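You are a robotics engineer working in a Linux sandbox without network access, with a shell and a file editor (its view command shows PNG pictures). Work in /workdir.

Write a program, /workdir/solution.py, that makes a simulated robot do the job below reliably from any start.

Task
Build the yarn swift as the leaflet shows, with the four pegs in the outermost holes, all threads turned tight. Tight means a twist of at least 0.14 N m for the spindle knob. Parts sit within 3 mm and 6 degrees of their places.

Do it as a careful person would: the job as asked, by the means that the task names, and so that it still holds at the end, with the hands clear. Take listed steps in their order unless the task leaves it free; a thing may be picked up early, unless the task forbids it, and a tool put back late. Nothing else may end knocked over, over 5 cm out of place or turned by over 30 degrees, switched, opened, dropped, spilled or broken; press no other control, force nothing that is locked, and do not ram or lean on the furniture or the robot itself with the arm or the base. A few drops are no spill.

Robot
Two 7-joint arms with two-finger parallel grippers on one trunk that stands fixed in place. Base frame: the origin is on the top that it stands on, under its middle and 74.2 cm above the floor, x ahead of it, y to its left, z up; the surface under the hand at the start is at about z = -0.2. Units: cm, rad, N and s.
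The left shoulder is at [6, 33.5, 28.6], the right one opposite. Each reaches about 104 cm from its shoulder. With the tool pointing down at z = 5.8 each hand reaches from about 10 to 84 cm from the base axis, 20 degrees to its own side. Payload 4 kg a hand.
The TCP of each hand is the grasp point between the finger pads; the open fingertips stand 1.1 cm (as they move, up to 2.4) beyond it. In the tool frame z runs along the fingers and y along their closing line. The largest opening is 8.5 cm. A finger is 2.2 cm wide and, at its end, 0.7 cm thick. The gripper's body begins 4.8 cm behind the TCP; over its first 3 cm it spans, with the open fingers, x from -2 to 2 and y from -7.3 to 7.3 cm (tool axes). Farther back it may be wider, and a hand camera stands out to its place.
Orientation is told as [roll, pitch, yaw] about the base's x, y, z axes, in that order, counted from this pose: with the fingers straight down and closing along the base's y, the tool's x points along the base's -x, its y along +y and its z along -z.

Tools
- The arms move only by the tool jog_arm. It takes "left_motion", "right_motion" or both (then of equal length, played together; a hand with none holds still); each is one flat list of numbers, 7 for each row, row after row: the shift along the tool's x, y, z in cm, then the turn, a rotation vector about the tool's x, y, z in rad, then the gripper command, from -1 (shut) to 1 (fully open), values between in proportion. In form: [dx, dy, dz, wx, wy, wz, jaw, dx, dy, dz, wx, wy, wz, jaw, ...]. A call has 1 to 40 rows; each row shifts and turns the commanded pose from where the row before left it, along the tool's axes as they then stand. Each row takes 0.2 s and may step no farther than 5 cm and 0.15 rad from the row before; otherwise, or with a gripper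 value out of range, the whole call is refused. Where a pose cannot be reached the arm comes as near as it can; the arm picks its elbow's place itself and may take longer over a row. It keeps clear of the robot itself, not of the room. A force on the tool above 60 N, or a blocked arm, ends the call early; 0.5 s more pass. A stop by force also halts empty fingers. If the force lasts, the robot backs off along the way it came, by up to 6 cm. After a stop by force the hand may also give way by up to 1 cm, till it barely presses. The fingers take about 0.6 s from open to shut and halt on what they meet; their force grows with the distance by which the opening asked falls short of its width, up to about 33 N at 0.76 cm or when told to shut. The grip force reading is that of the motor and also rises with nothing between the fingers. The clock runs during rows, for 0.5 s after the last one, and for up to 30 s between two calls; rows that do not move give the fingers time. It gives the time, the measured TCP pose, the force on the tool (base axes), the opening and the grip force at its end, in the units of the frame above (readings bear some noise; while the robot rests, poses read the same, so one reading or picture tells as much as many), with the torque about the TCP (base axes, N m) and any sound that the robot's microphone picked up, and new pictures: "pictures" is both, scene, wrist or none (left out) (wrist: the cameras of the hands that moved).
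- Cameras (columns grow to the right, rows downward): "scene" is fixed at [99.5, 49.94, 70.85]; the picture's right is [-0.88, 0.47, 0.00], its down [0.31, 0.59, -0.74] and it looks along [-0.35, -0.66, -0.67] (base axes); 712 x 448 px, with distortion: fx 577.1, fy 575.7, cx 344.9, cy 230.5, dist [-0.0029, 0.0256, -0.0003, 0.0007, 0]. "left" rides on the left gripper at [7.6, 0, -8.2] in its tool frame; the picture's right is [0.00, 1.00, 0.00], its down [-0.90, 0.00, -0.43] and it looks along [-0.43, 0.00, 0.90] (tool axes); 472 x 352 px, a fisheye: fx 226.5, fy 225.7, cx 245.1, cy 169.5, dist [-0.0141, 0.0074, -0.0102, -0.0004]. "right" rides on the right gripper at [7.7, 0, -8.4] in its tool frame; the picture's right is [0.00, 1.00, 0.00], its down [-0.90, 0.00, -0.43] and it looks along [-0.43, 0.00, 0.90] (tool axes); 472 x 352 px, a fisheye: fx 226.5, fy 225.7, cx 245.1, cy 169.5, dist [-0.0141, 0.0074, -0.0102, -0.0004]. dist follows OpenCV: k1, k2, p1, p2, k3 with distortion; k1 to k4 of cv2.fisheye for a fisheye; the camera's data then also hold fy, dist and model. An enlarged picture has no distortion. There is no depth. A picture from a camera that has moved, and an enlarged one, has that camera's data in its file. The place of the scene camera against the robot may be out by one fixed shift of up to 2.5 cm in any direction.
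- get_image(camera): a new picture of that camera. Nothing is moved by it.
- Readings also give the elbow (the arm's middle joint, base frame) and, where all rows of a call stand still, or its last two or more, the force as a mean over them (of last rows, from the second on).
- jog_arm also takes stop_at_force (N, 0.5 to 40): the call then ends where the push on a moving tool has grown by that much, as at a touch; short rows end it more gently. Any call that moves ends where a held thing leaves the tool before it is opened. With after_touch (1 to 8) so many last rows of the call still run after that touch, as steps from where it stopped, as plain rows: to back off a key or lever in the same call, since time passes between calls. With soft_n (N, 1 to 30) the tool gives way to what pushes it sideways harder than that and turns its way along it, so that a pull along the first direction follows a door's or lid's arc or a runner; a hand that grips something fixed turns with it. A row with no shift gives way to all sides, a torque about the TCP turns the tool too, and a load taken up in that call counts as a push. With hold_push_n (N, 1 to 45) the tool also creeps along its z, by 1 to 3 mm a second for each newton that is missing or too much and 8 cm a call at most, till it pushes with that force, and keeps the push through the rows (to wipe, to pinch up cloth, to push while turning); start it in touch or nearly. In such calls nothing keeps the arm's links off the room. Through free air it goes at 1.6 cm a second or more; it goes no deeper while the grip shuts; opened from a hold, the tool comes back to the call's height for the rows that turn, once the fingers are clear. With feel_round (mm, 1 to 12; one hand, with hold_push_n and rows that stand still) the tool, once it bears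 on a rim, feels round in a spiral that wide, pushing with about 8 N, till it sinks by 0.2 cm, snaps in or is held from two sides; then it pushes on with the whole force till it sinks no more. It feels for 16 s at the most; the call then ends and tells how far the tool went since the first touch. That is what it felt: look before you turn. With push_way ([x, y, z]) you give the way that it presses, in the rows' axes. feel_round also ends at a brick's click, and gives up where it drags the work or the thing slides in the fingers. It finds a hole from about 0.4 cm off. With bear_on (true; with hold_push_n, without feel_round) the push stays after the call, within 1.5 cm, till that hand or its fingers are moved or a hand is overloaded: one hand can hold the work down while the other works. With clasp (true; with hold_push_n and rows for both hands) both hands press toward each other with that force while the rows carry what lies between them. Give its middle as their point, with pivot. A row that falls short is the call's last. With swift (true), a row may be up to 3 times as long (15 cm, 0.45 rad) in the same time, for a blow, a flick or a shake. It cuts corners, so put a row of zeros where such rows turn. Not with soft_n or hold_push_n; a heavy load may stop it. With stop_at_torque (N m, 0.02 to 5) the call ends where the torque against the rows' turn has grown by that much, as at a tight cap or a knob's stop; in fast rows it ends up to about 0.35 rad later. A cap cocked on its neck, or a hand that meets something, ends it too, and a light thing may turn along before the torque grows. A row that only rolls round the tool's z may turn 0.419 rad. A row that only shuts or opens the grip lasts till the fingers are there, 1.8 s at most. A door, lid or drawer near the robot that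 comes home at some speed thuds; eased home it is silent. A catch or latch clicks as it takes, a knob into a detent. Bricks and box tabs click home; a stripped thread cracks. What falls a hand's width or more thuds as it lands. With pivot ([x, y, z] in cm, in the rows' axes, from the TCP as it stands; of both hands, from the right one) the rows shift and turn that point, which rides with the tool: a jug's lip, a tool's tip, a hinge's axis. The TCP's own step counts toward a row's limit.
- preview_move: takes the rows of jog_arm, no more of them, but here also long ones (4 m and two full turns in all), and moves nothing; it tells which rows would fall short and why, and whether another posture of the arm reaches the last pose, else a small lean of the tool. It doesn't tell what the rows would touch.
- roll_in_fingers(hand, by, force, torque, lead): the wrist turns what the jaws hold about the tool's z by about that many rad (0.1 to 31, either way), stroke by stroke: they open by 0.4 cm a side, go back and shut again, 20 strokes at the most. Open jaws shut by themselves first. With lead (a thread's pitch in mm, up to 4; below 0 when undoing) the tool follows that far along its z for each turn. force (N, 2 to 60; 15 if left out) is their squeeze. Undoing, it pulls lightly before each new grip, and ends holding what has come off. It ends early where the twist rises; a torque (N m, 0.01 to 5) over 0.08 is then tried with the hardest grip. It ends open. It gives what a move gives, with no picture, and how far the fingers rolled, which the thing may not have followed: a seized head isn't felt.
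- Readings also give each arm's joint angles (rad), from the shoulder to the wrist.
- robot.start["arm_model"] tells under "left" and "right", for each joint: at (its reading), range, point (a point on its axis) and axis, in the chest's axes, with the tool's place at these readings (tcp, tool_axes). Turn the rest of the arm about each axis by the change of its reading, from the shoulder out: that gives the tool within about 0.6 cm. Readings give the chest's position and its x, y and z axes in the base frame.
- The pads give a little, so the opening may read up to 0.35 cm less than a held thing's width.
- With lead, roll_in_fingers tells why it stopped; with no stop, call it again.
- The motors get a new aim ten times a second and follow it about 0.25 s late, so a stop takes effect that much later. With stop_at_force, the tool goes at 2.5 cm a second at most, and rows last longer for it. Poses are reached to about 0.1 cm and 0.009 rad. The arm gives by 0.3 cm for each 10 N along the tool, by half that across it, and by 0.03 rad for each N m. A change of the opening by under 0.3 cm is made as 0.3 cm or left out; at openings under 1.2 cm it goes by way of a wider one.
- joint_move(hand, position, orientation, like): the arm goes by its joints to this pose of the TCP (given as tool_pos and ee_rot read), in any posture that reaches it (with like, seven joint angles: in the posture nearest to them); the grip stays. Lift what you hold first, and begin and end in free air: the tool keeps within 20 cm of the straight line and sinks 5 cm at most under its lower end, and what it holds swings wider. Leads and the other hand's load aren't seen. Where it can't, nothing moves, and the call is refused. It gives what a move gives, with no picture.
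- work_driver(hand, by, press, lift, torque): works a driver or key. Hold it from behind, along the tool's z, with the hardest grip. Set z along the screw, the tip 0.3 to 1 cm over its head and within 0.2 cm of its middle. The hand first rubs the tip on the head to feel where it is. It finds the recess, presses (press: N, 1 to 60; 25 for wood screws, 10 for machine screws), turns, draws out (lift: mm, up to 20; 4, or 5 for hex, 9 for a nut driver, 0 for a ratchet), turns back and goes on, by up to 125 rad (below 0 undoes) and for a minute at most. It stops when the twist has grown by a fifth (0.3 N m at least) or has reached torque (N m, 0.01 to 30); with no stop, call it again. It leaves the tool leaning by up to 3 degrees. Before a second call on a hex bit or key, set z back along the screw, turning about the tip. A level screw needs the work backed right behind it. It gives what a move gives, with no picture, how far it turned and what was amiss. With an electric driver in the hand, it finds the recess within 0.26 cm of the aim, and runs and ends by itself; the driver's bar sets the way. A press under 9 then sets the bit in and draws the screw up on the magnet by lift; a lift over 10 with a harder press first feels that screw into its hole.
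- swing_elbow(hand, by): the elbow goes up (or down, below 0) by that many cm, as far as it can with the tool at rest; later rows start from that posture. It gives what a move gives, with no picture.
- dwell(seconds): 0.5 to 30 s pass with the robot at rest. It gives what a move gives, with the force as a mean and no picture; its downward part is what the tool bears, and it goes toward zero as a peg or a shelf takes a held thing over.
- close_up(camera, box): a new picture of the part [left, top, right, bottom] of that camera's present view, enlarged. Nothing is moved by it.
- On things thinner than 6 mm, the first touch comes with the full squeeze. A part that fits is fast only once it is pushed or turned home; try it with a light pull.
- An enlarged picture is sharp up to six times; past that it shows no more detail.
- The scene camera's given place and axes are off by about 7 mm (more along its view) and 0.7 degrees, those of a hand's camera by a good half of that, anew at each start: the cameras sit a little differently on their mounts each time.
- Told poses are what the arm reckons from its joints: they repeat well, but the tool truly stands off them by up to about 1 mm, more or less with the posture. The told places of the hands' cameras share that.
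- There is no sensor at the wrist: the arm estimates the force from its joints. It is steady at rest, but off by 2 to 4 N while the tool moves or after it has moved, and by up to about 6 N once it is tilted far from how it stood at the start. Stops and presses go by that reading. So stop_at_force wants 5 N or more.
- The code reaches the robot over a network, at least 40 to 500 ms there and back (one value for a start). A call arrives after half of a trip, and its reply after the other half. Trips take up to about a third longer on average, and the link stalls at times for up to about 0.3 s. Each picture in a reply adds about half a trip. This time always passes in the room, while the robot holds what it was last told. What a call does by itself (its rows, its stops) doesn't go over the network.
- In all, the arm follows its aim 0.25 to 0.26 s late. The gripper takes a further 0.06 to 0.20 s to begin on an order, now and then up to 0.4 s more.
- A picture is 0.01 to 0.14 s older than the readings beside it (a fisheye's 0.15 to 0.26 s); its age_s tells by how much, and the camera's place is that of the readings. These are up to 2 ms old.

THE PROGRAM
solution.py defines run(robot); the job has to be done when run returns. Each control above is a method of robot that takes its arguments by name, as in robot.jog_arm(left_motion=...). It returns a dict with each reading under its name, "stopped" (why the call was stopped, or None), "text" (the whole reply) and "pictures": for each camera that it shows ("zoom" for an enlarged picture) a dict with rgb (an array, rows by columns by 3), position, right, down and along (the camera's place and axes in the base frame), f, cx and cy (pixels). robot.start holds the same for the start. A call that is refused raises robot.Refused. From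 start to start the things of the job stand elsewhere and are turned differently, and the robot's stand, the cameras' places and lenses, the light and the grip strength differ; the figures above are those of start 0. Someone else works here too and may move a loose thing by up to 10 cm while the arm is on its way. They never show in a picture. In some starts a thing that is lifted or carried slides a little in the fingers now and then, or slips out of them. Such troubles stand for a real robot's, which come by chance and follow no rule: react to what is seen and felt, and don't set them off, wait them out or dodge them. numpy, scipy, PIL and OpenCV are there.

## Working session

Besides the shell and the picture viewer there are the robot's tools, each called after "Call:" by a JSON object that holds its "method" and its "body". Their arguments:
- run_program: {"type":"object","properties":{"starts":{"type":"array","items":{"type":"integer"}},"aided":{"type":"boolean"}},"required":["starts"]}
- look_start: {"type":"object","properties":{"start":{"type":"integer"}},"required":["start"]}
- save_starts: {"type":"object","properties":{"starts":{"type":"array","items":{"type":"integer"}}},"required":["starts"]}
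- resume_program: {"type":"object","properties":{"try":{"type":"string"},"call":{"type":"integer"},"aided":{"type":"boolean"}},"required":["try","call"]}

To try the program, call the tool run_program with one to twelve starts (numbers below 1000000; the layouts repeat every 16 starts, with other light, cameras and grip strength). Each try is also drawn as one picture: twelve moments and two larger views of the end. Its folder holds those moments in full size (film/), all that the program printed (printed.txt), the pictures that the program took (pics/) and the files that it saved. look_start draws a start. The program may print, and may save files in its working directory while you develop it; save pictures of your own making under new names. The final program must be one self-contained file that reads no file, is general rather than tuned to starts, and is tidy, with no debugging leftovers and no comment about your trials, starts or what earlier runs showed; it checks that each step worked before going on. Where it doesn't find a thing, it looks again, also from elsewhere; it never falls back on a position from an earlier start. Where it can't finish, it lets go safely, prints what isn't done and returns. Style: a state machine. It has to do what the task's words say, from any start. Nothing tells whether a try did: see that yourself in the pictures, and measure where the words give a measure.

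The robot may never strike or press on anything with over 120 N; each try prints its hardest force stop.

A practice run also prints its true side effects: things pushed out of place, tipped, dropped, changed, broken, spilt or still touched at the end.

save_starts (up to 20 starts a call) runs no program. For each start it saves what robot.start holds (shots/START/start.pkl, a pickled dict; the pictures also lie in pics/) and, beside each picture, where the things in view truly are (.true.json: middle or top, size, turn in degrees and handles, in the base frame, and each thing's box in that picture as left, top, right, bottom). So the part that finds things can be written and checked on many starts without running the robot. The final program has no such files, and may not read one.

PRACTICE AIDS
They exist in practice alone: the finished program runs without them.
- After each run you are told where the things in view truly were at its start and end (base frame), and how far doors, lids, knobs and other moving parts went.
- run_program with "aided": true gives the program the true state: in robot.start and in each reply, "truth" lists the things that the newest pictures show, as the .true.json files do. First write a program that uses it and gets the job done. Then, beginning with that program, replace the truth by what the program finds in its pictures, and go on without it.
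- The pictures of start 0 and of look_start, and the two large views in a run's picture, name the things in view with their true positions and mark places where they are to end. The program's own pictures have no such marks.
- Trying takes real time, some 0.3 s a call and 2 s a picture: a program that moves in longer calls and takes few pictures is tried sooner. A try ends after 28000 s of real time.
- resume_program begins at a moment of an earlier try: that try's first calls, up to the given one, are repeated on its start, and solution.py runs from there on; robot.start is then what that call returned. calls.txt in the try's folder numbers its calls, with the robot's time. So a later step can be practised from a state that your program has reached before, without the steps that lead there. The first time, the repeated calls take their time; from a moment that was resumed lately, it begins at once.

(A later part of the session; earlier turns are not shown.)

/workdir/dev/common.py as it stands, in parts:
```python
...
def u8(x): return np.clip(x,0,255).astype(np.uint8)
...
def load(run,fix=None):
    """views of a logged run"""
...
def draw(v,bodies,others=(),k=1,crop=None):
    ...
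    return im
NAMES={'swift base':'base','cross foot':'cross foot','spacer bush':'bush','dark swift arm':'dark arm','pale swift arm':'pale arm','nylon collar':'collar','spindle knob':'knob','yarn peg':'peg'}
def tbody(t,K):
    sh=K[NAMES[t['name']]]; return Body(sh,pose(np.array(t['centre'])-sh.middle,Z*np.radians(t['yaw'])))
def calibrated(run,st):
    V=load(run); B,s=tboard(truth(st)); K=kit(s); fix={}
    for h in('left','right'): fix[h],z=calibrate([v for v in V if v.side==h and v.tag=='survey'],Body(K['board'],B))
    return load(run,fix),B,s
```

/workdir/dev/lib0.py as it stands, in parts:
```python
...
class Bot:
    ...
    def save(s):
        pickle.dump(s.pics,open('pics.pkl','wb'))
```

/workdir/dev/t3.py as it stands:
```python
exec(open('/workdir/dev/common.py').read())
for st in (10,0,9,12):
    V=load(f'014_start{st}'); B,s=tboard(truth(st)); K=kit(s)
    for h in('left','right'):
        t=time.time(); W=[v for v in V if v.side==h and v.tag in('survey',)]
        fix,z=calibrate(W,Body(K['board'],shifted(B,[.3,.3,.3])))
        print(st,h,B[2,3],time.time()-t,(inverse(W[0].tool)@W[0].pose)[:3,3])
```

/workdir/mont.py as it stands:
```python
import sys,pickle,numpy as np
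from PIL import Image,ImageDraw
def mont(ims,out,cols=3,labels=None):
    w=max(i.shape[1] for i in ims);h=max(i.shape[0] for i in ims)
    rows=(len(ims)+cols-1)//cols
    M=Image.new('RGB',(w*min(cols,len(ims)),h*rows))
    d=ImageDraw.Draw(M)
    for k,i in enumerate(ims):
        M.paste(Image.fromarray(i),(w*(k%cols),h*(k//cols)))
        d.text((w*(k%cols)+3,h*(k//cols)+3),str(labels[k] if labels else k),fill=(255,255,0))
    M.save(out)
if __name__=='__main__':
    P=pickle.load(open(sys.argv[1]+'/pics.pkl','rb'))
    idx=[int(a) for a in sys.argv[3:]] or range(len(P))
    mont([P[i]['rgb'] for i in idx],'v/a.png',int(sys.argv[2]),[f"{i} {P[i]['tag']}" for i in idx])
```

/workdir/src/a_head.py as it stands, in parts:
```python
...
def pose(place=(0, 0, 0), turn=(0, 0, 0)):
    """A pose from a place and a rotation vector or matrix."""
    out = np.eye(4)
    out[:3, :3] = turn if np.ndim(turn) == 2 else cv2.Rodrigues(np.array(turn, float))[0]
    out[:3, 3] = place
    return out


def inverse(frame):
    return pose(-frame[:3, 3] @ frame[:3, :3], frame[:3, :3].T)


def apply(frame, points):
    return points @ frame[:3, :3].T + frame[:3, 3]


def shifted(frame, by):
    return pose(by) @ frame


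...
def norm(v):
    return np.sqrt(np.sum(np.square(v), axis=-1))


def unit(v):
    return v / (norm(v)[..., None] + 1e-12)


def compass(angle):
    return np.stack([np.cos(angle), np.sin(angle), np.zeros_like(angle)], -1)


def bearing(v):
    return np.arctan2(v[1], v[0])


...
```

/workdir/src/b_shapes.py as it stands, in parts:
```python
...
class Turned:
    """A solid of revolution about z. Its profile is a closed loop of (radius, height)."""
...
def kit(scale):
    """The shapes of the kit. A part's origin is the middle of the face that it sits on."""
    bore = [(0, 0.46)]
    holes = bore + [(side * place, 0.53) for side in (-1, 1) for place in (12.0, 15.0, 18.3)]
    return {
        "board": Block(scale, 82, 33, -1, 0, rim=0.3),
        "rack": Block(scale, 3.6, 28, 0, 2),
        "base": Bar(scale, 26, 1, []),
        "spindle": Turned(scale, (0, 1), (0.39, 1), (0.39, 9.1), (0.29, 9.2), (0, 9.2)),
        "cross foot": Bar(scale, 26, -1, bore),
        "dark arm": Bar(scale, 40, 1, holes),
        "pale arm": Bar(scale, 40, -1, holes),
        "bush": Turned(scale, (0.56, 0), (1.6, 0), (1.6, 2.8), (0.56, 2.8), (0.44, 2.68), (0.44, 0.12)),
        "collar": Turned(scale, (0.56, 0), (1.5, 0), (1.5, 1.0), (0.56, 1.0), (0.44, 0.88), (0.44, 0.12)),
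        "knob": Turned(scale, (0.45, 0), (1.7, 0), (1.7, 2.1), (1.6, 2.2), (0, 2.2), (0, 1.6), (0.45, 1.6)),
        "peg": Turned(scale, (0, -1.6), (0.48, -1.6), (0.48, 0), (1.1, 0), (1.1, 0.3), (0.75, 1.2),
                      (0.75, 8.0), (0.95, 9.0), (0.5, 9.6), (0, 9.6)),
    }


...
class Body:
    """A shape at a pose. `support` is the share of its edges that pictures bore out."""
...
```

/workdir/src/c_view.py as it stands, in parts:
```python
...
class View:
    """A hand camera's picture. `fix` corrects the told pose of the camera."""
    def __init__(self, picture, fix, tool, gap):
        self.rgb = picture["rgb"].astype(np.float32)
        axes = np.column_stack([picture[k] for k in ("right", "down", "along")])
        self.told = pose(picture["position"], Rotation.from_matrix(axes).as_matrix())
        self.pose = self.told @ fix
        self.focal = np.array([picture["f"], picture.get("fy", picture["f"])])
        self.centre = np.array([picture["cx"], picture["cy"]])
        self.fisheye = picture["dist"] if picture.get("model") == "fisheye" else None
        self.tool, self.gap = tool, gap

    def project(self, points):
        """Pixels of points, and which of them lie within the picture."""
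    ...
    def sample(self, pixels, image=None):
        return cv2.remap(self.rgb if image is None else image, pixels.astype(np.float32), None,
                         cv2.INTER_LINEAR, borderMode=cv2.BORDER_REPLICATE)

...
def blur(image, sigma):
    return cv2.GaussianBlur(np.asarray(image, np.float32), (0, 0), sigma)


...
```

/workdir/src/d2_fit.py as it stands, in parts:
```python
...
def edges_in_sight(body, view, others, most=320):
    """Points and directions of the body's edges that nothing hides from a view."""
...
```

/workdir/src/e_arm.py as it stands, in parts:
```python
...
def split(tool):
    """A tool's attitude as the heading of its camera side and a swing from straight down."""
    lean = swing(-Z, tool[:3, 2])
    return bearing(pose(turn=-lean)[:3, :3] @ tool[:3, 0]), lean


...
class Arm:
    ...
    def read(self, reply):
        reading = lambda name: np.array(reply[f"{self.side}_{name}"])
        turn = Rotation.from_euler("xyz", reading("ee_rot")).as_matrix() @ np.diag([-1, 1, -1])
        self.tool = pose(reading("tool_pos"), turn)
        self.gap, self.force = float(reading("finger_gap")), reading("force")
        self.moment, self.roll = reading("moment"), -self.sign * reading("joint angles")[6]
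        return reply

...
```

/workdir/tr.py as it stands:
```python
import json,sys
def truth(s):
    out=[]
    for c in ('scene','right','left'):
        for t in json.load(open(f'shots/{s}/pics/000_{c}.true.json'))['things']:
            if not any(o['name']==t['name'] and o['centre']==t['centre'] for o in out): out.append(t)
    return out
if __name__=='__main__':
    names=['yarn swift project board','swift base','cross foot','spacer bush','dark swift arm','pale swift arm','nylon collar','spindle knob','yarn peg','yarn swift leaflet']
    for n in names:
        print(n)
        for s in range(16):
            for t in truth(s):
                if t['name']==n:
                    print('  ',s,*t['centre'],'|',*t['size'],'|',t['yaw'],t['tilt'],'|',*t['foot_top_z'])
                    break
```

View /workdir/v/a.png

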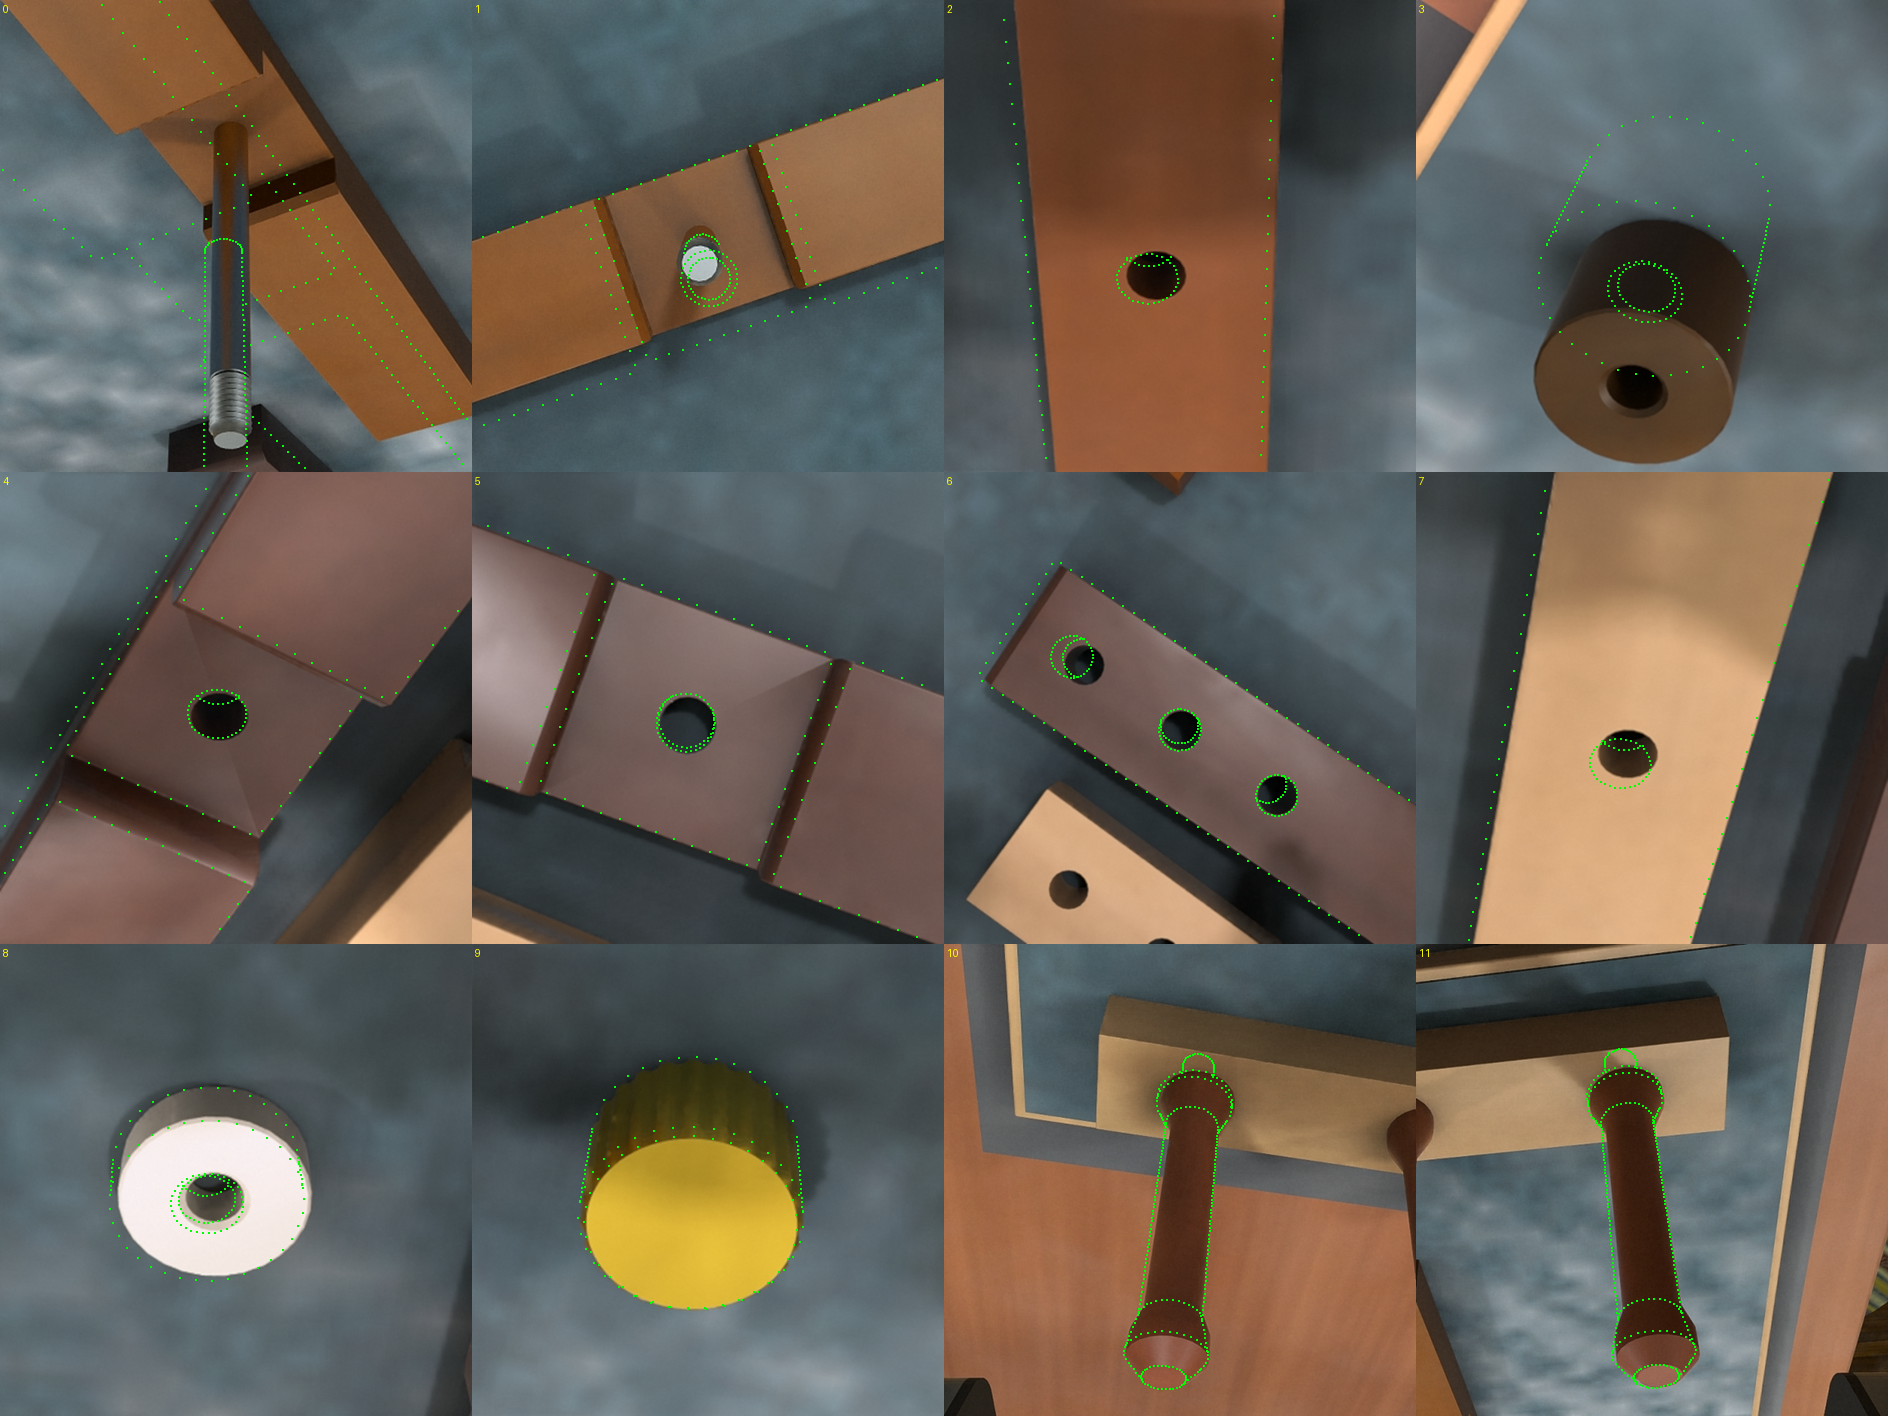

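```bash
cd /workdir && sed -i 's/(12.0, 15.0, 18.3)/(12, 15, 18)/' src/b_shapes.py && sed -i "s/sh=K\[NAMES\[t\['name'\]\]\]; return Body(sh,pose(np.array(t\['centre'\])-sh.middle/sh=K[NAMES[t['name']]]; return Body(sh,pose(np.array(t['centre'])-sh.middle*(4.6 if 'base' in t['name'] else 1)/" dev/common.py && cat > dev/t5.py <<'EOF'
exec(open('/workdir/dev/common.py').read())
V,B,s=calibrated('014_start10',10); K=kit(s); ims=[]
for n in NAMES:
    W=[v for v in V if v.tag==n]
    t=sorted([t for t in truth(10) if t['name']==n],key=lambda t:-t['centre'][0])[0]
    b=tbody(t,K)
    if 'bush' in n: continue
    if 'peg' not in n: b.pose[2,3]=.2
    for v in W[:6]:
        f=fit(b,[v],(.3,.3,0),(0,0,.01)); d=f.place-b.place
        print(n,d,'cam',d@v.pose[:3,:3],round(f.support,2),'head',round(split(v.tool)[0],2),v.focal[0],v.centre)
EOF
python3 dev/t5.py
```

```text
calib 361 [ 0.021 -0.181 -0.119] [-0.575  7.932  4.441] 0.25322409440165716 0.02175409088073188
calib 293 [ 0.466  0.051 -0.31 ] [ 5.163 -2.244  0.83 ] 0.1798371901535957 0.020598662680171742
swift base [ 0.063 -0.115 -0.   ] cam [0.114 0.042 0.049] 0.72 head 1.02 1112.7 [233.9 235.8]
swift base [ 0.03  -0.027 -0.   ] cam [ 0.013 -0.038 -0.001] 0.82 head -0.38 1115.8 [239.1 238.5]
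swift base [0.031 0.114 0.   ] cam [-0.006  0.078  0.089] 0.58 head -1.78 1112.7 [239.1 235.8]
cross foot [ 0.027  0.033 -0.   ] cam [ 0.025 -0.028 -0.019] 0.78 head 1.51 1300.6 [242.3 238.9]
cross foot [-0.079  0.002 -0.   ] cam [-0.011  0.078  0.003] 0.7 head 0.11 1300.6 [242.3 238.9]
cross foot [-0.118  0.067 -0.   ] cam [0.096 0.08  0.054] 0.72 head -1.29 1300.6 [242.3 232.8]
dark swift arm [-0.159  0.015 -0.   ] cam [0.132 0.075 0.049] 0.68 head -1.07 1302.7 [236.2 233.2]
dark swift arm [-0.13 -0.09 -0.  ] cam [0.042 0.152 0.005] 0.64 head 0.34 1302.7 [242.4 244.6]
dark swift arm [ 0.003 -0.093  0.   ] cam [-0.012  0.077  0.051] 0.75 head 1.73 1302.7 [236.2 238.5]
dark swift arm [-0.001 -0.043 -0.   ] cam [-0.018  0.032  0.022] 0.57 head 1.99 758.6 [236.3 234. ]
dark swift arm [-0.073 -0.106 -0.   ] cam [0.048 0.119 0.005] 0.54 head 0.58 762.3 [240.1 235.8]
dark swift arm [-0.195 -0.07  -0.   ] cam [0.19  0.069 0.046] 0.5 head -0.81 758.6 [238.  237.6]
pale swift arm [ 0.022 -0.107  0.   ] cam [0.006 0.09  0.061] 0.84 head 1.72 1302.7 [236.2 233.2]
pale swift arm [-0.08  -0.108 -0.   ] cam [0.078 0.11  0.004] 0.75 head 0.31 1300.6 [242.3 238.9]
pale swift arm [-0.142  0.042 -0.   ] cam [0.106 0.086 0.058] 0.82 head -1.08 1302.7 [236.2 238.5]
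nylon collar [ 0.079 -0.016 -0.   ] cam [0.078 0.016 0.011] 0.65 head 1.62 1302.7 [236.2 233.2]
nylon collar [-0.028 -0.01  -0.   ] cam [0.003 0.029 0.001] 0.79 head 0.22 1302.7 [236.2 238.5]
nylon collar [-0.138  0.073 -0.   ] cam [0.1   0.101 0.067] 0.6 head -1.18 1302.7 [236.2 233.2]
spindle knob [-0.084  0.039 -0.   ] cam [0.073 0.047 0.032] 0.62 head -1.34 1300.6 [242.3 232.8]
spindle knob [-0.055 -0.084  0.   ] cam [0.081 0.061 0.002] 0.53 head 0.06 1302.7 [236.2 244.6]
spindle knob [ 0.085 -0.081 -0.   ] cam [0.093 0.059 0.039] 0.52 head 1.47 1300.6 [242.3 232.8]
yarn peg [ 0.007  0.023 -0.   ] cam [-0.01   0.014  0.016] 0.24 head -1.42 838.9 [358.6 278.1]
yarn peg [ 0.041 -0.025 -0.   ] cam [ 0.024 -0.042 -0.002] 0.81 head -0.02 902.2 [238.5 235.8]
yarn peg [ 0.178 -0.077  0.   ] cam [0.189 0.027 0.033] 0.28 head 1.38 839.8 [115.6 273.9]
```

```bash
cd /workdir && cat > dev/t6.py <<'EOF'
exec(open('/workdir/dev/common.py').read())
for r in ('003','007','012'):
  P=pickle.load(open(f'runs/{r}_start14/pics.pkl','rb'))
  for i,p in enumerate(P):
    if p['cam']=='scene' or p['box']: continue
    for q in P:
      if q['box'] and q['cam']==p['cam'] and np.allclose(q['position'],p['position'],atol=.02):
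        a,b=(View(x,np.eye(4),pose(*x['pose']),5) for x in (p,q))
        u,v=np.meshgrid(np.arange(472.),np.arange(472.))
        pts=apply(a.pose,np.dstack([(u-b.centre[0])/b.focal[0],(v-b.centre[1])/b.focal[1],u*0+1]))
        A=cv2.remap(a.rgb,a.project(pts)[0].astype('f'),None,cv2.INTER_CUBIC).mean(2); k=b.focal[0]/226
        W=np.eye(2,3,dtype='f')
        try: cc,W=cv2.findTransformECC(blur(b.rgb.mean(2),k*1.2),blur(A,k*.7),W,cv2.MOTION_AFFINE)
        except: continue
        print(r,i,p['cam'],q['box'],round(cc,4),(W@[236,236,1]-236)/k,np.diag(W),'exp',(p['cx']-q['box'][0])*472/(q['box'][2]-q['box'][0]),q['cx'])
EOF
python3 dev/t6.py
```

```text
003 4 right [200, 100, 290, 170] 0.9827 [-0.658 -0.608] [1.015 0.996] exp 236.5244444444444 236.5
007 0 left [107, 189, 187, 269] 0.9826 [-0.239 -0.562] [0.995 0.993] exp 814.79 718.6
007 0 left [107, 189, 187, 269] 0.9726 [-0.236 -0.406] [0.995 0.996] exp 814.79 718.6
007 0 left [109, 175, 189, 255] 0.7564 [-0.412 -0.085] [0.998 1.009] exp 802.99 720.3
007 0 left [107, 189, 187, 269] 0.9699 [-0.419 -0.601] [0.999 0.994] exp 814.79 718.6
007 0 left [107, 189, 187, 269] 0.9612 [-0.446 -0.554] [0.999 0.994] exp 814.79 718.6
007 0 left [109, 175, 189, 255] 0.8252 [-0.156 -0.334] [0.988 0.985] exp 802.99 720.3
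007 0 left [106, 188, 186, 268] 0.833 [-0.436 -0.069] [0.995 0.992] exp 820.6899999999999 722.2
007 0 left [106, 188, 186, 268] 0.8184 [ 0.009 -0.455] [0.988 0.991] exp 820.6899999999999 722.2
007 0 left [108, 174, 188, 254] 0.7839 [ 0.47 -0.41] [0.97 0.99] exp 808.89 724.2
007 0 left [106, 188, 186, 268] 0.8516 [ 0.282 -0.486] [0.981 0.986] exp 820.6899999999999 722.2
007 0 left [106, 188, 186, 268] 0.84 [ 0.393 -0.388] [0.978 0.989] exp 820.6899999999999 722.2
007 0 left [108, 174, 188, 254] 0.7488 [ 0.544 -0.057] [0.962 0.994] exp 808.89 724.2
007 0 left [106, 188, 186, 268] 0.8373 [ 0.234 -0.467] [0.984 0.986] exp 820.6899999999999 722.2
007 0 left [106, 188, 186, 268] 0.8302 [ 0.244 -0.447] [0.98  0.987] exp 820.6899999999999 722.2
007 0 left [108, 174, 188, 254] 0.7451 [ 1.154 -0.184] [0.961 0.987] exp 808.89 724.2
007 0 left [106, 188, 186, 268] 0.8385 [ 0.202 -0.515] [0.983 0.986] exp 820.6899999999999 722.2
007 0 left [106, 188, 186, 268] 0.8317 [ 0.284 -0.46 ] [0.977 0.982] exp 820.6899999999999 722.2
007 5 right [207, 112, 283, 188] 0.9785 [-0.798 -0.558] [1.007 1.017] exp 236.62105263157892 236.6
007 16 right [204, 184, 280, 260] 0.9928 [-0.65  -0.409] [1.001 0.999] exp 255.25263157894733 254.8
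007 23 right [208, 109, 284, 185] 0.9858 [-0.917 -0.369] [1.011 0.99 ] exp 230.41052631578944 230.2
007 27 right [207, 108, 283, 184] 0.8329 [-0.585 -0.139] [0.979 0.934] exp 236.62105263157892 236.6
007 32 right [208, 110, 284, 186] 0.9614 [-0.594 -0.224] [1.021 0.974] exp 230.41052631578944 230.2
007 34 right [210, 111, 286, 187] 0.9982 [-0.548 -0.445] [1.01  0.888] exp 217.98947368421048 217.4
007 38 right [208, 111, 284, 187] 0.9735 [-0.17  -1.139] [1.004 1.008] exp 230.41052631578944 229.8
007 43 right [207, 111, 283, 187] 0.9696 [-0.859 -0.545] [0.991 1.004] exp 236.62105263157892 236.2
007 45 right [206, 149, 282, 225] 0.9908 [-0.652 -0.666] [1.015 0.992] exp 242.83157894736837 242.6
007 60 right [207, 193, 283, 269] 0.9842 [-0.546 -0.528] [1.009 1.002] exp 236.62105263157892 236.5
012 3 left [206, 151, 282, 227] 0.9885 [-0.602 -0.409] [1.005 0.999] exp 242.83157894736837 242.6
012 12 left [206, 131, 282, 207] 0.9883 [-0.488 -0.62 ] [1.005 1.002] exp 242.83157894736837 242.7
```

```bash
cd /workdir && sed -i 's/self.centre = np.array(\[picture\["cx"\], picture\["cy"\]\])/self.centre = np.array([picture["cx"], picture["cy"]]) - 0.5/' src/c_view.py && python3 dev/t5.py | cut -c1-90; python3 dev/t3.py | grep calib
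```

```text
calib 361 [ 0.015 -0.19  -0.116] [1.37  5.891 4.291] 0.25266301898777094 0.021102582254783
calib 296 [ 0.454  0.047 -0.314] [ 7.329 -4.013  1.003] 0.18000225478607862 0.020633817096
swift base [ 0.057 -0.037 -0.   ] cam [0.068 0.001 0.001] 0.69 head 1.02 1112.7 [233.4 235
swift base [ 0.09  -0.002 -0.   ] cam [-0.033 -0.084 -0.004] 0.82 head -0.38 1115.8 [238.6
swift base [ 0.062  0.039 -0.   ] cam [-0.052  0.034  0.038] 0.56 head -1.78 1112.7 [238.6
cross foot [-0.008  0.08  -0.   ] cam [-0.013 -0.066 -0.044] 0.76 head 1.51 1300.6 [241.8 
cross foot [-0.047  0.044 -0.   ] cam [-0.048  0.042  0.001] 0.7 head 0.11 1300.6 [241.8 2
cross foot [-0.07   0.033 -0.   ] cam [0.058 0.043 0.029] 0.69 head -1.29 1300.6 [241.8 23
dark swift arm [-0.104 -0.007 -0.   ] cam [0.094 0.037 0.024] 0.66 head -1.07 1302.7 [235.
dark swift arm [-0.107 -0.041 -0.   ] cam [0.004 0.114 0.004] 0.64 head 0.34 1302.7 [241.9
dark swift arm [-0.042 -0.053 -0.   ] cam [-0.05   0.038  0.026] 0.75 head 1.73 1302.7 [23
dark swift arm [-0.06  -0.022 -0.   ] cam [-0.064 -0.003 -0.002] 0.56 head 1.99 758.6 [235
dark swift arm [-0.067 -0.059 -0.   ] cam [0.013 0.088 0.003] 0.54 head 0.58 762.3 [239.6 
dark swift arm [-0.161 -0.074 -0.   ] cam [0.169 0.047 0.031] 0.48 head -0.81 758.6 [237.5
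pale swift arm [-0.022 -0.067  0.   ] cam [-0.031  0.053  0.035] 0.85 head 1.72 1302.7 [23
pale swift arm [-0.057 -0.06  -0.   ] cam [0.04  0.073 0.003] 0.75 head 0.31 1300.6 [241.8
pale swift arm [-0.088  0.02  -0.   ] cam [0.069 0.049 0.032] 0.81 head -1.08 1302.7 [235.
nylon collar [ 0.039  0.029 -0.   ] cam [ 0.041 -0.022 -0.015] 0.65 head 1.62 1302.7 [235.
nylon collar [-0.     0.036 -0.   ] cam [-0.035 -0.008 -0.   ] 0.79 head 0.22 1302.7 [235.
nylon collar [-0.085  0.045 -0.   ] cam [0.061 0.062 0.041] 0.6 head -1.18 1302.7 [235.7 2
spindle knob [-0.037  0.004 -0.   ] cam [0.035 0.01  0.007] 0.6 head -1.34 1300.6 [241.8 2
spindle knob [-0.021 -0.044  0.   ] cam [0.043 0.024 0.001] 0.53 head 0.06 1302.7 [235.7 2
spindle knob [ 0.052 -0.033 -0.   ] cam [0.055 0.023 0.015] 0.49 head 1.47 1300.6 [241.8 2
yarn peg [ 0.044 -0.027 -0.   ] cam [-0.04  -0.022 -0.025] 0.23 head -1.42 838.9 [358.1 27
yarn peg [0.079 0.008 0.   ] cam [-0.01  -0.078 -0.003] 0.76 head -0.02 902.2 [238.  235.3
yarn peg [ 0.146 -0.009 -0.   ] cam [ 0.145 -0.013 -0.013] 0.27 head 1.38 839.8 [115.1 273
calib 360 [ 0.011 -0.18  -0.124] [1.75  6.035 4.685] 0.2578515656998862 0.022385191141212957
calib 296 [ 0.448  0.05  -0.312] [ 7.332 -3.796  1.459] 0.17897005690253667 0.021225646644384533
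calib 360 [ 0.449 -0.57  -1.288] [-3.892 10.251 -7.487] 0.682799875572616 0.026483184760286882
calib 452 [0.016 0.095 0.008] [ 6.223 -5.605  1.775] 0.8655463231031688 0.028208972376745578
calib 540 [ 0.446 -0.413  0.506] [ 4.101  0.348 -2.117] 0.8038267265650587 0.022946033409851074
calib 299 [-0.006  0.473 -0.455] [1.122 2.446 6.2  ] 0.8550934526142642 0.03223689774670202
calib 253 [-0.02 -0.41 -0.09] [ 5.822  2.272 -0.694] 0.4474516227450072 0.04064351317748205
calib 338 [ 0.188  0.309 -0.493] [-3.964  0.595 -1.009] 0.5436122181206376 0.03126752978061287
```

```bash
cd /workdir && cat > dev/t7.py <<'EOF'
exec(open('/workdir/dev/common.py').read())
V,B,s=calibrated('014_start10',10); K=kit(s); ims=[]
def rz(bs,W,r1,z0,z1,px,side=False):
    rs=np.arange(0,r1,1/px); zs=np.arange(z1,z0,-1/px); acc=0; out=[]
    R,Zz=np.meshgrid(rs,zs)
    for b,v in zip(bs,W):
        e=apply(inverse(b.pose),v.pose[:3,3])
        if side:
            for sg in (1,-1):
                a=bearing(e)+sg*np.arccos(np.clip(R*s/norm(e[:2]),0,1))
                out.append(255*(v.sample(v.project(apply(b.pose,s*(R[...,None]*compass(a)+Zz[...,None]*Z)))[0])/255)**.6)
            continue
        for a in np.arange(0,6.28,.2):
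            P=apply(b.pose,s*(R[...,None]*compass(a)+Zz[...,None]*Z)); p=v.project(P)[0]; t=unit(v.project(P+.01*b.pose[:3,:3]@compass(a+np.pi/2))[0]-p)
            g=[v.sample(p,i) for i in v.slopes]; n=norm(g[0]*t[...,1:]-g[1]*t[...,:1]); k=norm(g[0]*t[...,:1]+g[1]*t[...,1:])
            acc=acc+n/(n+6+6*k)
    if not side: out=[cv2.applyColorMap(u8(acc/acc.max()*255),cv2.COLORMAP_INFERNO)[...,::-1]]
    res=[]
    for im in out:
        im=u8(im).copy()
        for r in np.arange(0,r1,.5): im[::3,int(round(r*px))]=(0,200,255)
        for z in np.arange(np.ceil(z0*2+.01)/2,z1,.5): im[int(round((z1-z)*px)),::3]=(0,200,255); cv2.putText(im,str(z),(2,int((z1-z)*px)),0,.4,(255,255,255))
        for r,z in bs[0].shape.profile/s: cv2.circle(im,(int(round(r*px)),int(round((z1-z)*px))),2,(0,255,0),-1)
        res.append(im)
    return res
if __name__=='__main__':
  for n in ('spacer bush','nylon collar','spindle knob','swift base','yarn peg'):
    W=[v for v in V if v.tag==n]
    t=sorted([t for t in truth(10) if t['name']==n],key=lambda t:-t['centre'][0])[0]
    b=tbody(t,K)
    if 'bush' in n: W=W[1:]; b.pose[:2,3]=66.9,3.6
    b.pose[2,3]=.24+(2*s if 'peg' in n else 0)
    if 'base' in n: b=Body(K['spindle'],b.pose)
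    bs=[fit(b,[v],(.3,.3,0),(.01,.01,0) if 'peg' in n else 0,[Body(K['rack'],shifted(b.pose,-2*s*Z))]) for v in W]; print(n,[round(x.support,2) for x in bs])
    if 'peg' in n: ims+=[np.hstack(rz(bs,W,1.4,-.5,10.2,75)+rz(bs[::2],W[::2],1.4,-.5,10.2,75,1))]
    elif 'base' in n: ims+=[np.hstack(rz(bs,W,.6,7,9.8,250)+rz(bs[:1],W[:1],.6,7,9.8,250,1))]
    else: ims+=rz(bs,W,1.9,-.4,3.2,170)
  H=max(i.shape[0] for i in ims)
  Image.fromarray(np.hstack([np.pad(i,((0,H-i.shape[0]),(0,4),(0,0))) for i in ims])).save('v/a.png')
EOF
python3 dev/t7.py
```

```text
calib 361 [ 0.015 -0.19  -0.116] [1.37  5.891 4.291] 0.25266301898777094 0.021102582254783897
calib 296 [ 0.454  0.047 -0.314] [ 7.329 -4.013  1.003] 0.18000225478607862 0.02063381709652745
spacer bush [0.0, 0.0]
nylon collar [np.float64(0.64), np.float64(0.78), np.float64(0.58)]
spindle knob [np.float64(0.56), np.float64(0.56), np.float64(0.43)]
swift base [np.float64(0.7), np.float64(0.67), np.float64(0.59)]
yarn peg [np.float64(0.25), np.float64(0.81), np.float64(0.3)]
```

View /workdir/v/a.png

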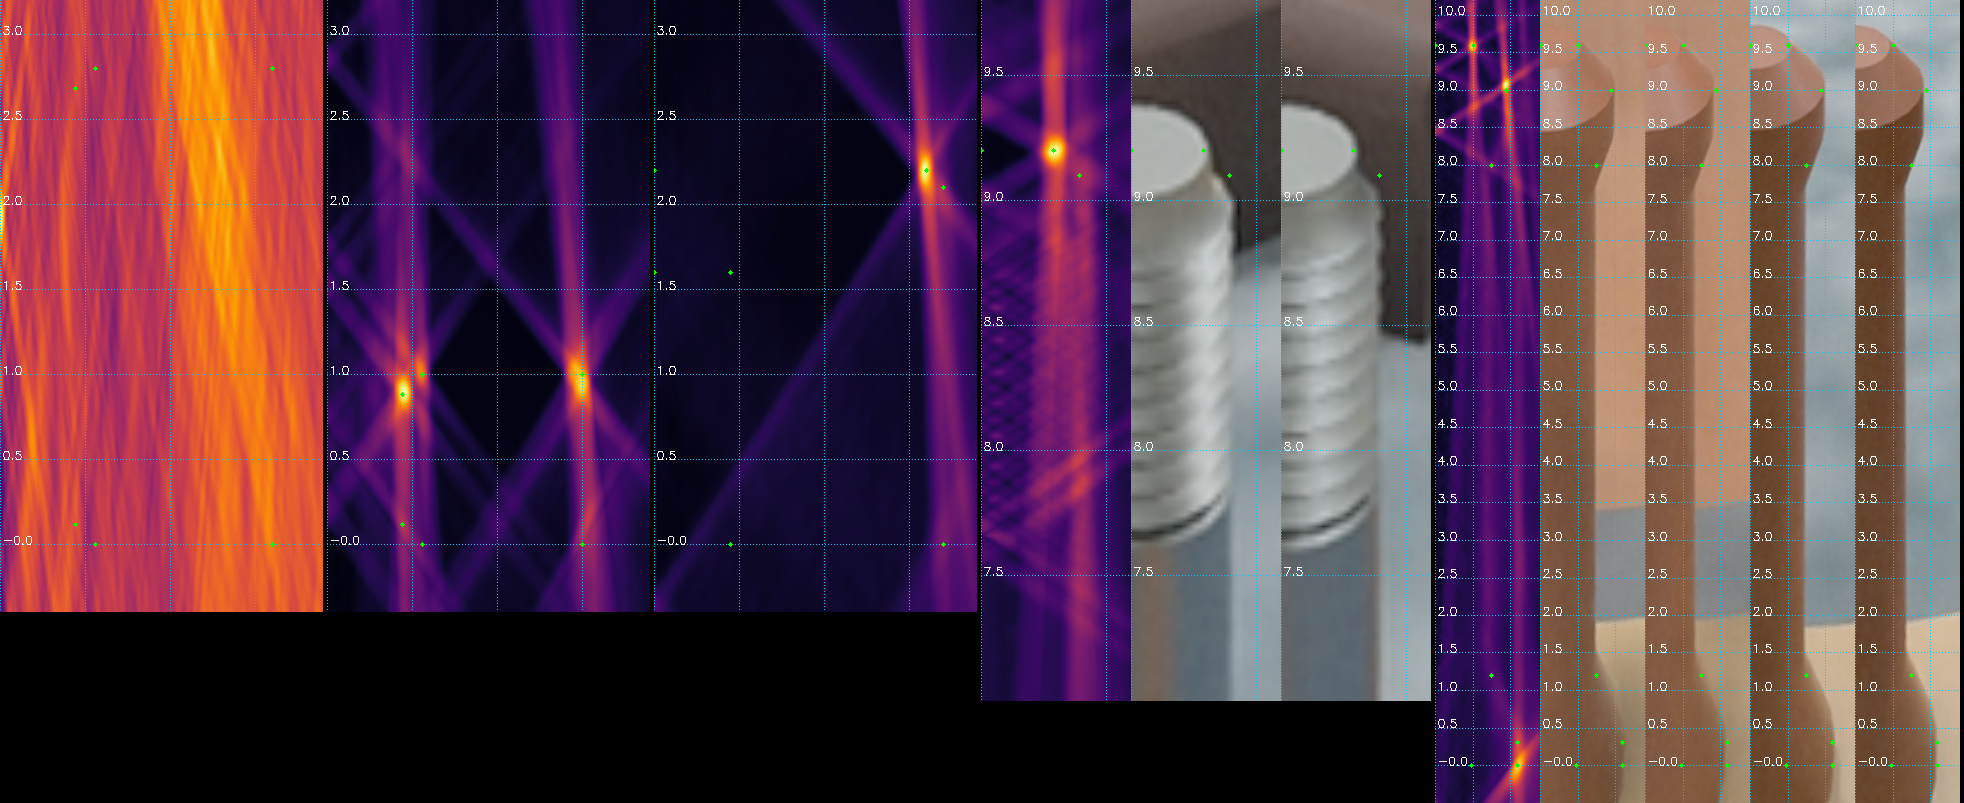

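```bash
cd /workdir && cat > dev/t8.py <<'EOF'
exec(open('/workdir/dev/common.py').read())
from scipy.optimize import minimize
V,B,s=calibrated('014_start10',10); K=kit(s)
def score(b,v,others=()):
    p,al=edges_in_sight(b,v,others,most=2000)
    q=v.project(p)[0]; t=unit(v.project(p+.01*al)[0]-q)
    g=[cv2.remap(i,q[None].astype('f'),None,cv2.INTER_CUBIC)[0] for i in v.slopes]; n=norm(g[0]*t[:,1:]-g[1]*t[:,:1])
    return np.sum(n/(n+15))
def tune(name,build,x,bs,W,others=(),free=(.1,.1,0),turn=0):
    x=np.array(x,float)
    for it,st in enumerate((.04,.02,.01,.01,.005)):
        bs=[fit(Body(build(x),b.pose),[v],free,turn,others) for b,v in zip(bs,W)]
        for i in range(len(x)):
            c=x[i]+st*np.arange(-2,3); sc=[]
            for x[i] in c: sh=build(x); sc.append(sum(score(Body(sh,b.pose),v,others) for b,v in zip(bs,W)))
            x[i]=c[np.argmax(np.array(sc)-1e-3*np.arange(-2,3)**2)]
    print(name,x,[round(b.support,2) for b in bs])
    return [draw(v,[b],others) for b,v in zip(bs,W)]
def get(n,dz=0):
    t=sorted([t for t in truth(10) if t['name']==n],key=lambda t:-t['centre'][0])[0]; b=tbody(t,K); b.pose[2,3]=.23+dz; return b,[v for v in V if v.tag==n]
ims=[]
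b,W=get('spacer bush'); b=fit(b,W[:1],(2,2,0),0)
ims+=tune('bush',lambda x:Turned(s,(x[0],0),(x[1],0),(x[1],2.8-x[4]),(x[1]-x[4],2.8),(x[0],2.8),(x[2],2.8-x[3]),(x[2],x[3])),[.56,1.6,.44,.12,.04],[b],W[:1])
b,W=get('nylon collar')
ims+=tune('collar',lambda x:Turned(s,(x[0],0),(x[1],0),(x[1],1-x[4]),(x[1]-x[4],1),(x[0],1),(x[2],1-x[3]),(x[2],x[3])),[.56,1.5,.44,.12,.04],[b]*3,W)[:1]
b,W=get('spindle knob')
ims+=tune('knob',lambda x:Turned(s,(0,0),(x[0],0),(x[0],x[1]),(x[2],x[3]),(0,x[3])),[1.7,2.1,1.6,2.2],[b]*3,W)[:1]
b,W=get('yarn peg',2*s); o=[Body(K['rack'],shifted(b.pose,-2*s*Z))]
ims+=tune('peg',lambda x:Turned(s,(0,0),(x[0],0),(x[0],x[1]),(x[2],x[3]),(x[4],x[5]),(x[6],x[7]),(x[8],x[9]),(0,x[9])),[1.1,.3,.7,1.2,.7,8,.95,9.05,.5,9.6],[b]*3,W,o,turn=.01)[::2]
b,W=get('swift base')
ims+=tune('spindle',lambda x:Turned(s,(0,1),(x[0],1),(x[0],x[1]),(x[2],x[3]),(0,x[3])),[.4,9.08,.28,9.2],[b]*3,W)[:1]
b,W=get('dark swift arm')
def bar(x): return Bar(s,x[0],1,[(0,x[1])]+[(k*p,x[2]) for k in(-1,1) for p in (12,15,x[3])])
ims+=tune('arm',bar,[40,.46,.53,18],[b]*9,W,turn=(0,0,.01))[1:5:3]
mont(ims,'v/a.png',4)
EOF
time python3 dev/t8.py
```

```text
calib 361 [ 0.015 -0.19  -0.116] [1.37  5.891 4.291] 0.25266301898777094 0.021102582254783897
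calib 296 [ 0.454  0.047 -0.314] [ 7.329 -4.013  1.003] 0.18000225478607862 0.02063381709652745/workdir/src/b_shapes.py:68: RuntimeWarning: invalid value encountered in divide
  share = np.clip((at - a) @ (b - a) / norm(b - a) ** 2, 0, 1)
Traceback (most recent call last):
  File "/workdir/dev/t8.py", line 23, in <module>
    ims+=tune('bush',lambda x:Turned(s,(x[0],0),(x[1],0),(x[1],2.8-x[4]),(x[1]-x[4],2.8),(x[0],2.8),(x[2],2.8-x[3]),(x[2],x[3])),[.56,1.6,.44,.12,.04],[b],W[:1])
         ~~~~^^^^^^^^^^^^^^^^^^^^^^^^^^^^^^^^^^^^^^^^^^^^^^^^^^^^^^^^^^^^^^^^^^^^^^^^^^^^^^^^^^^^^^^^^^^^^^^^^^^^^^^^^^^^^^^^^^^^^^^^^^^^^^^^^^^^^^^^^^^^^^^^^^^^
  File "/workdir/dev/t8.py", line 15, in tune
    for x[i] in c: sh=build(x); sc.append(sum(score(Body(sh,b.pose),v,others) for b,v in zip(bs,W)))
                                          ~~~^^^^^^^^^^^^^^^^^^^^^^^^^^^^^^^^^^^^^^^^^^^^^^^^^^^^^^
  File "/workdir/dev/t8.py", line 15, in <genexpr>
    for x[i] in c: sh=build(x); sc.append(sum(score(Body(sh,b.pose),v,others) for b,v in zip(bs,W)))
                                              ~~~~~^^^^^^^^^^^^^^^^^^^^^^^^^^
  File "/workdir/dev/t8.py", line 7, in score
    g=[cv2.remap(i,q[None].astype('f'),None,cv2.INTER_CUBIC)[0] for i in v.slopes]; n=norm(g[0]*t[:,1:]-g[1]*t[:,:1])
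       ~~~~~~~~~^^^^^^^^^^^^^^^^^^^^^^^^^^^^^^^^^^^^^^^^^^^^
cv2.error: OpenCV(4.12.0) /io/opencv/modules/imgproc/src/imgwarp.cpp:1703: error: (-215:Assertion failed) !_map1.empty() in function 'remap'


real	0m2.584s
user	0m2.345s
sys	0m0.301s
```

View /workdir/v/a.png

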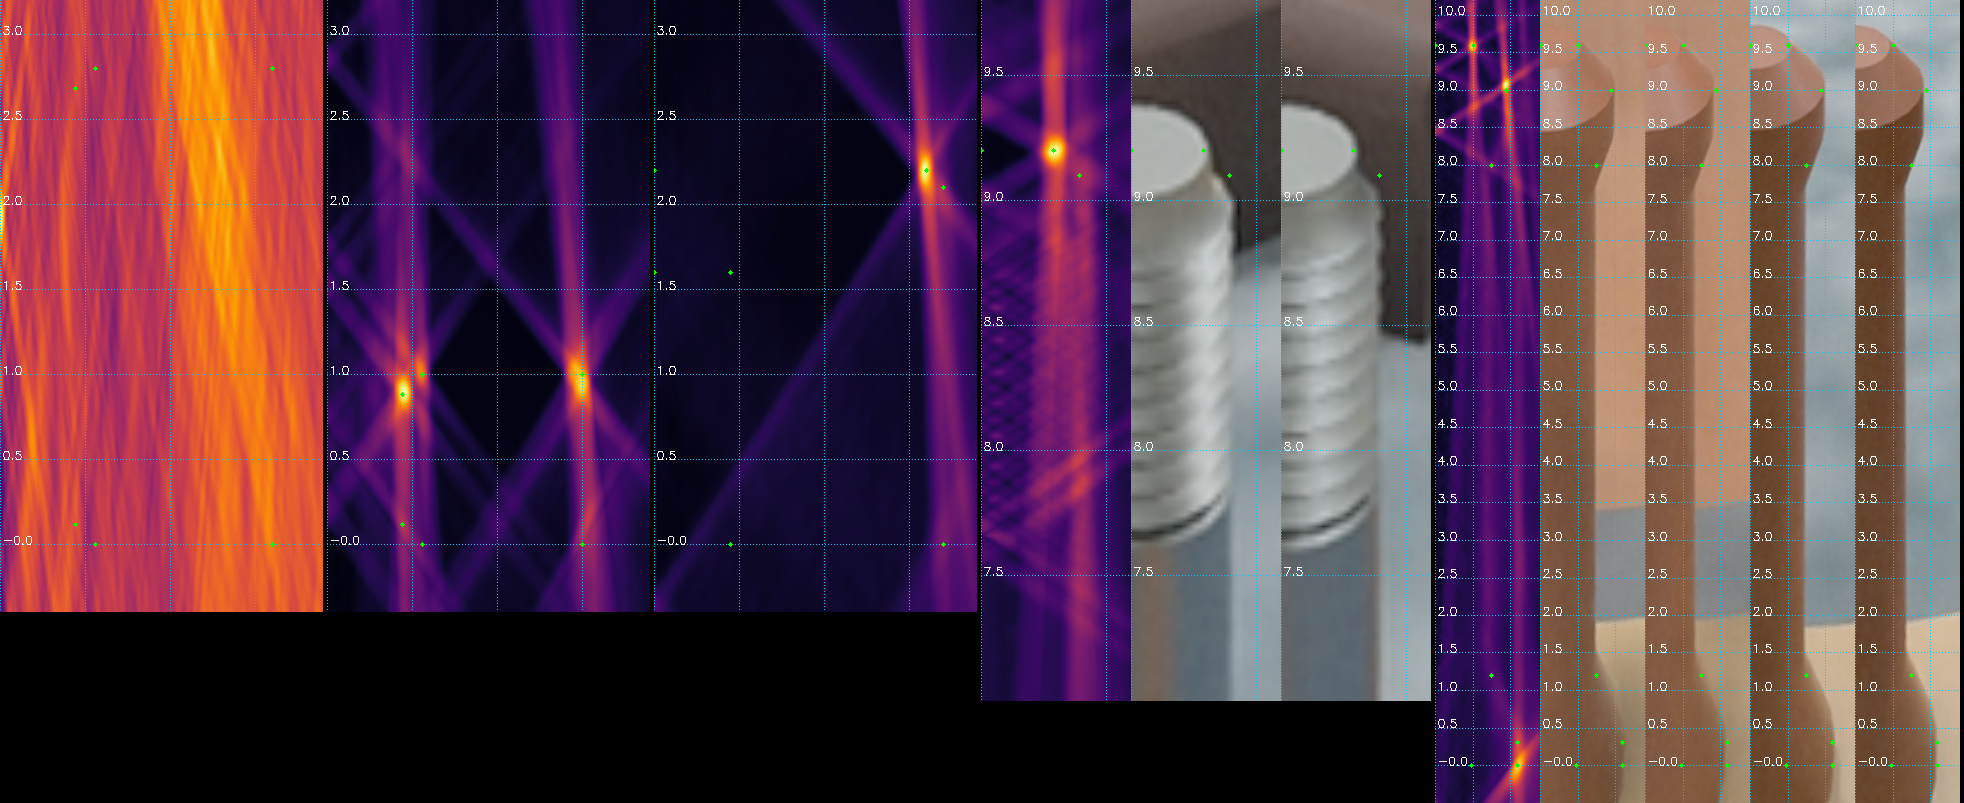

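```bash
cd /workdir && sed -i 's/,\.12,\.04\]/,.12,.0412]/' dev/t8.py && time python3 dev/t8.py
```

```text
calib 361 [ 0.015 -0.19  -0.116] [1.37  5.891 4.291] 0.25266301898777094 0.021102582254783897
calib 296 [ 0.454  0.047 -0.314] [ 7.329 -4.013  1.003] 0.18000225478607862 0.02063381709652745
bush [ 0.61   1.6    0.445  0.22  -0.049] [np.float64(0.24)]
collar [0.53  1.495 0.45  0.125 0.026] [np.float64(0.67), np.float64(0.67), np.float64(0.62)]
knob [1.635 2.15  1.6   2.21 ] [np.float64(0.47), np.float64(0.64), np.float64(0.43)]
peg [1.12  0.27  0.68  1.345 0.71  7.88  0.95  9.06  0.5   9.575] [np.float64(0.46), np.float64(0.81), np.float64(0.6)]
spindle [0.395 9.11  0.3   9.18 ] [np.float64(0.69), np.float64(0.69), np.float64(0.58)]
arm [39.96   0.45   0.5   17.995] [np.float64(0.68), np.float64(0.63), np.float64(0.77), np.float64(0.73), np.float64(0.74), np.float64(0.65), np.float64(0.74), np.float64(0.67), np.float64(0.78)]
real	0m17.525s
user	0m16.858s
sys	0m0.308s
```

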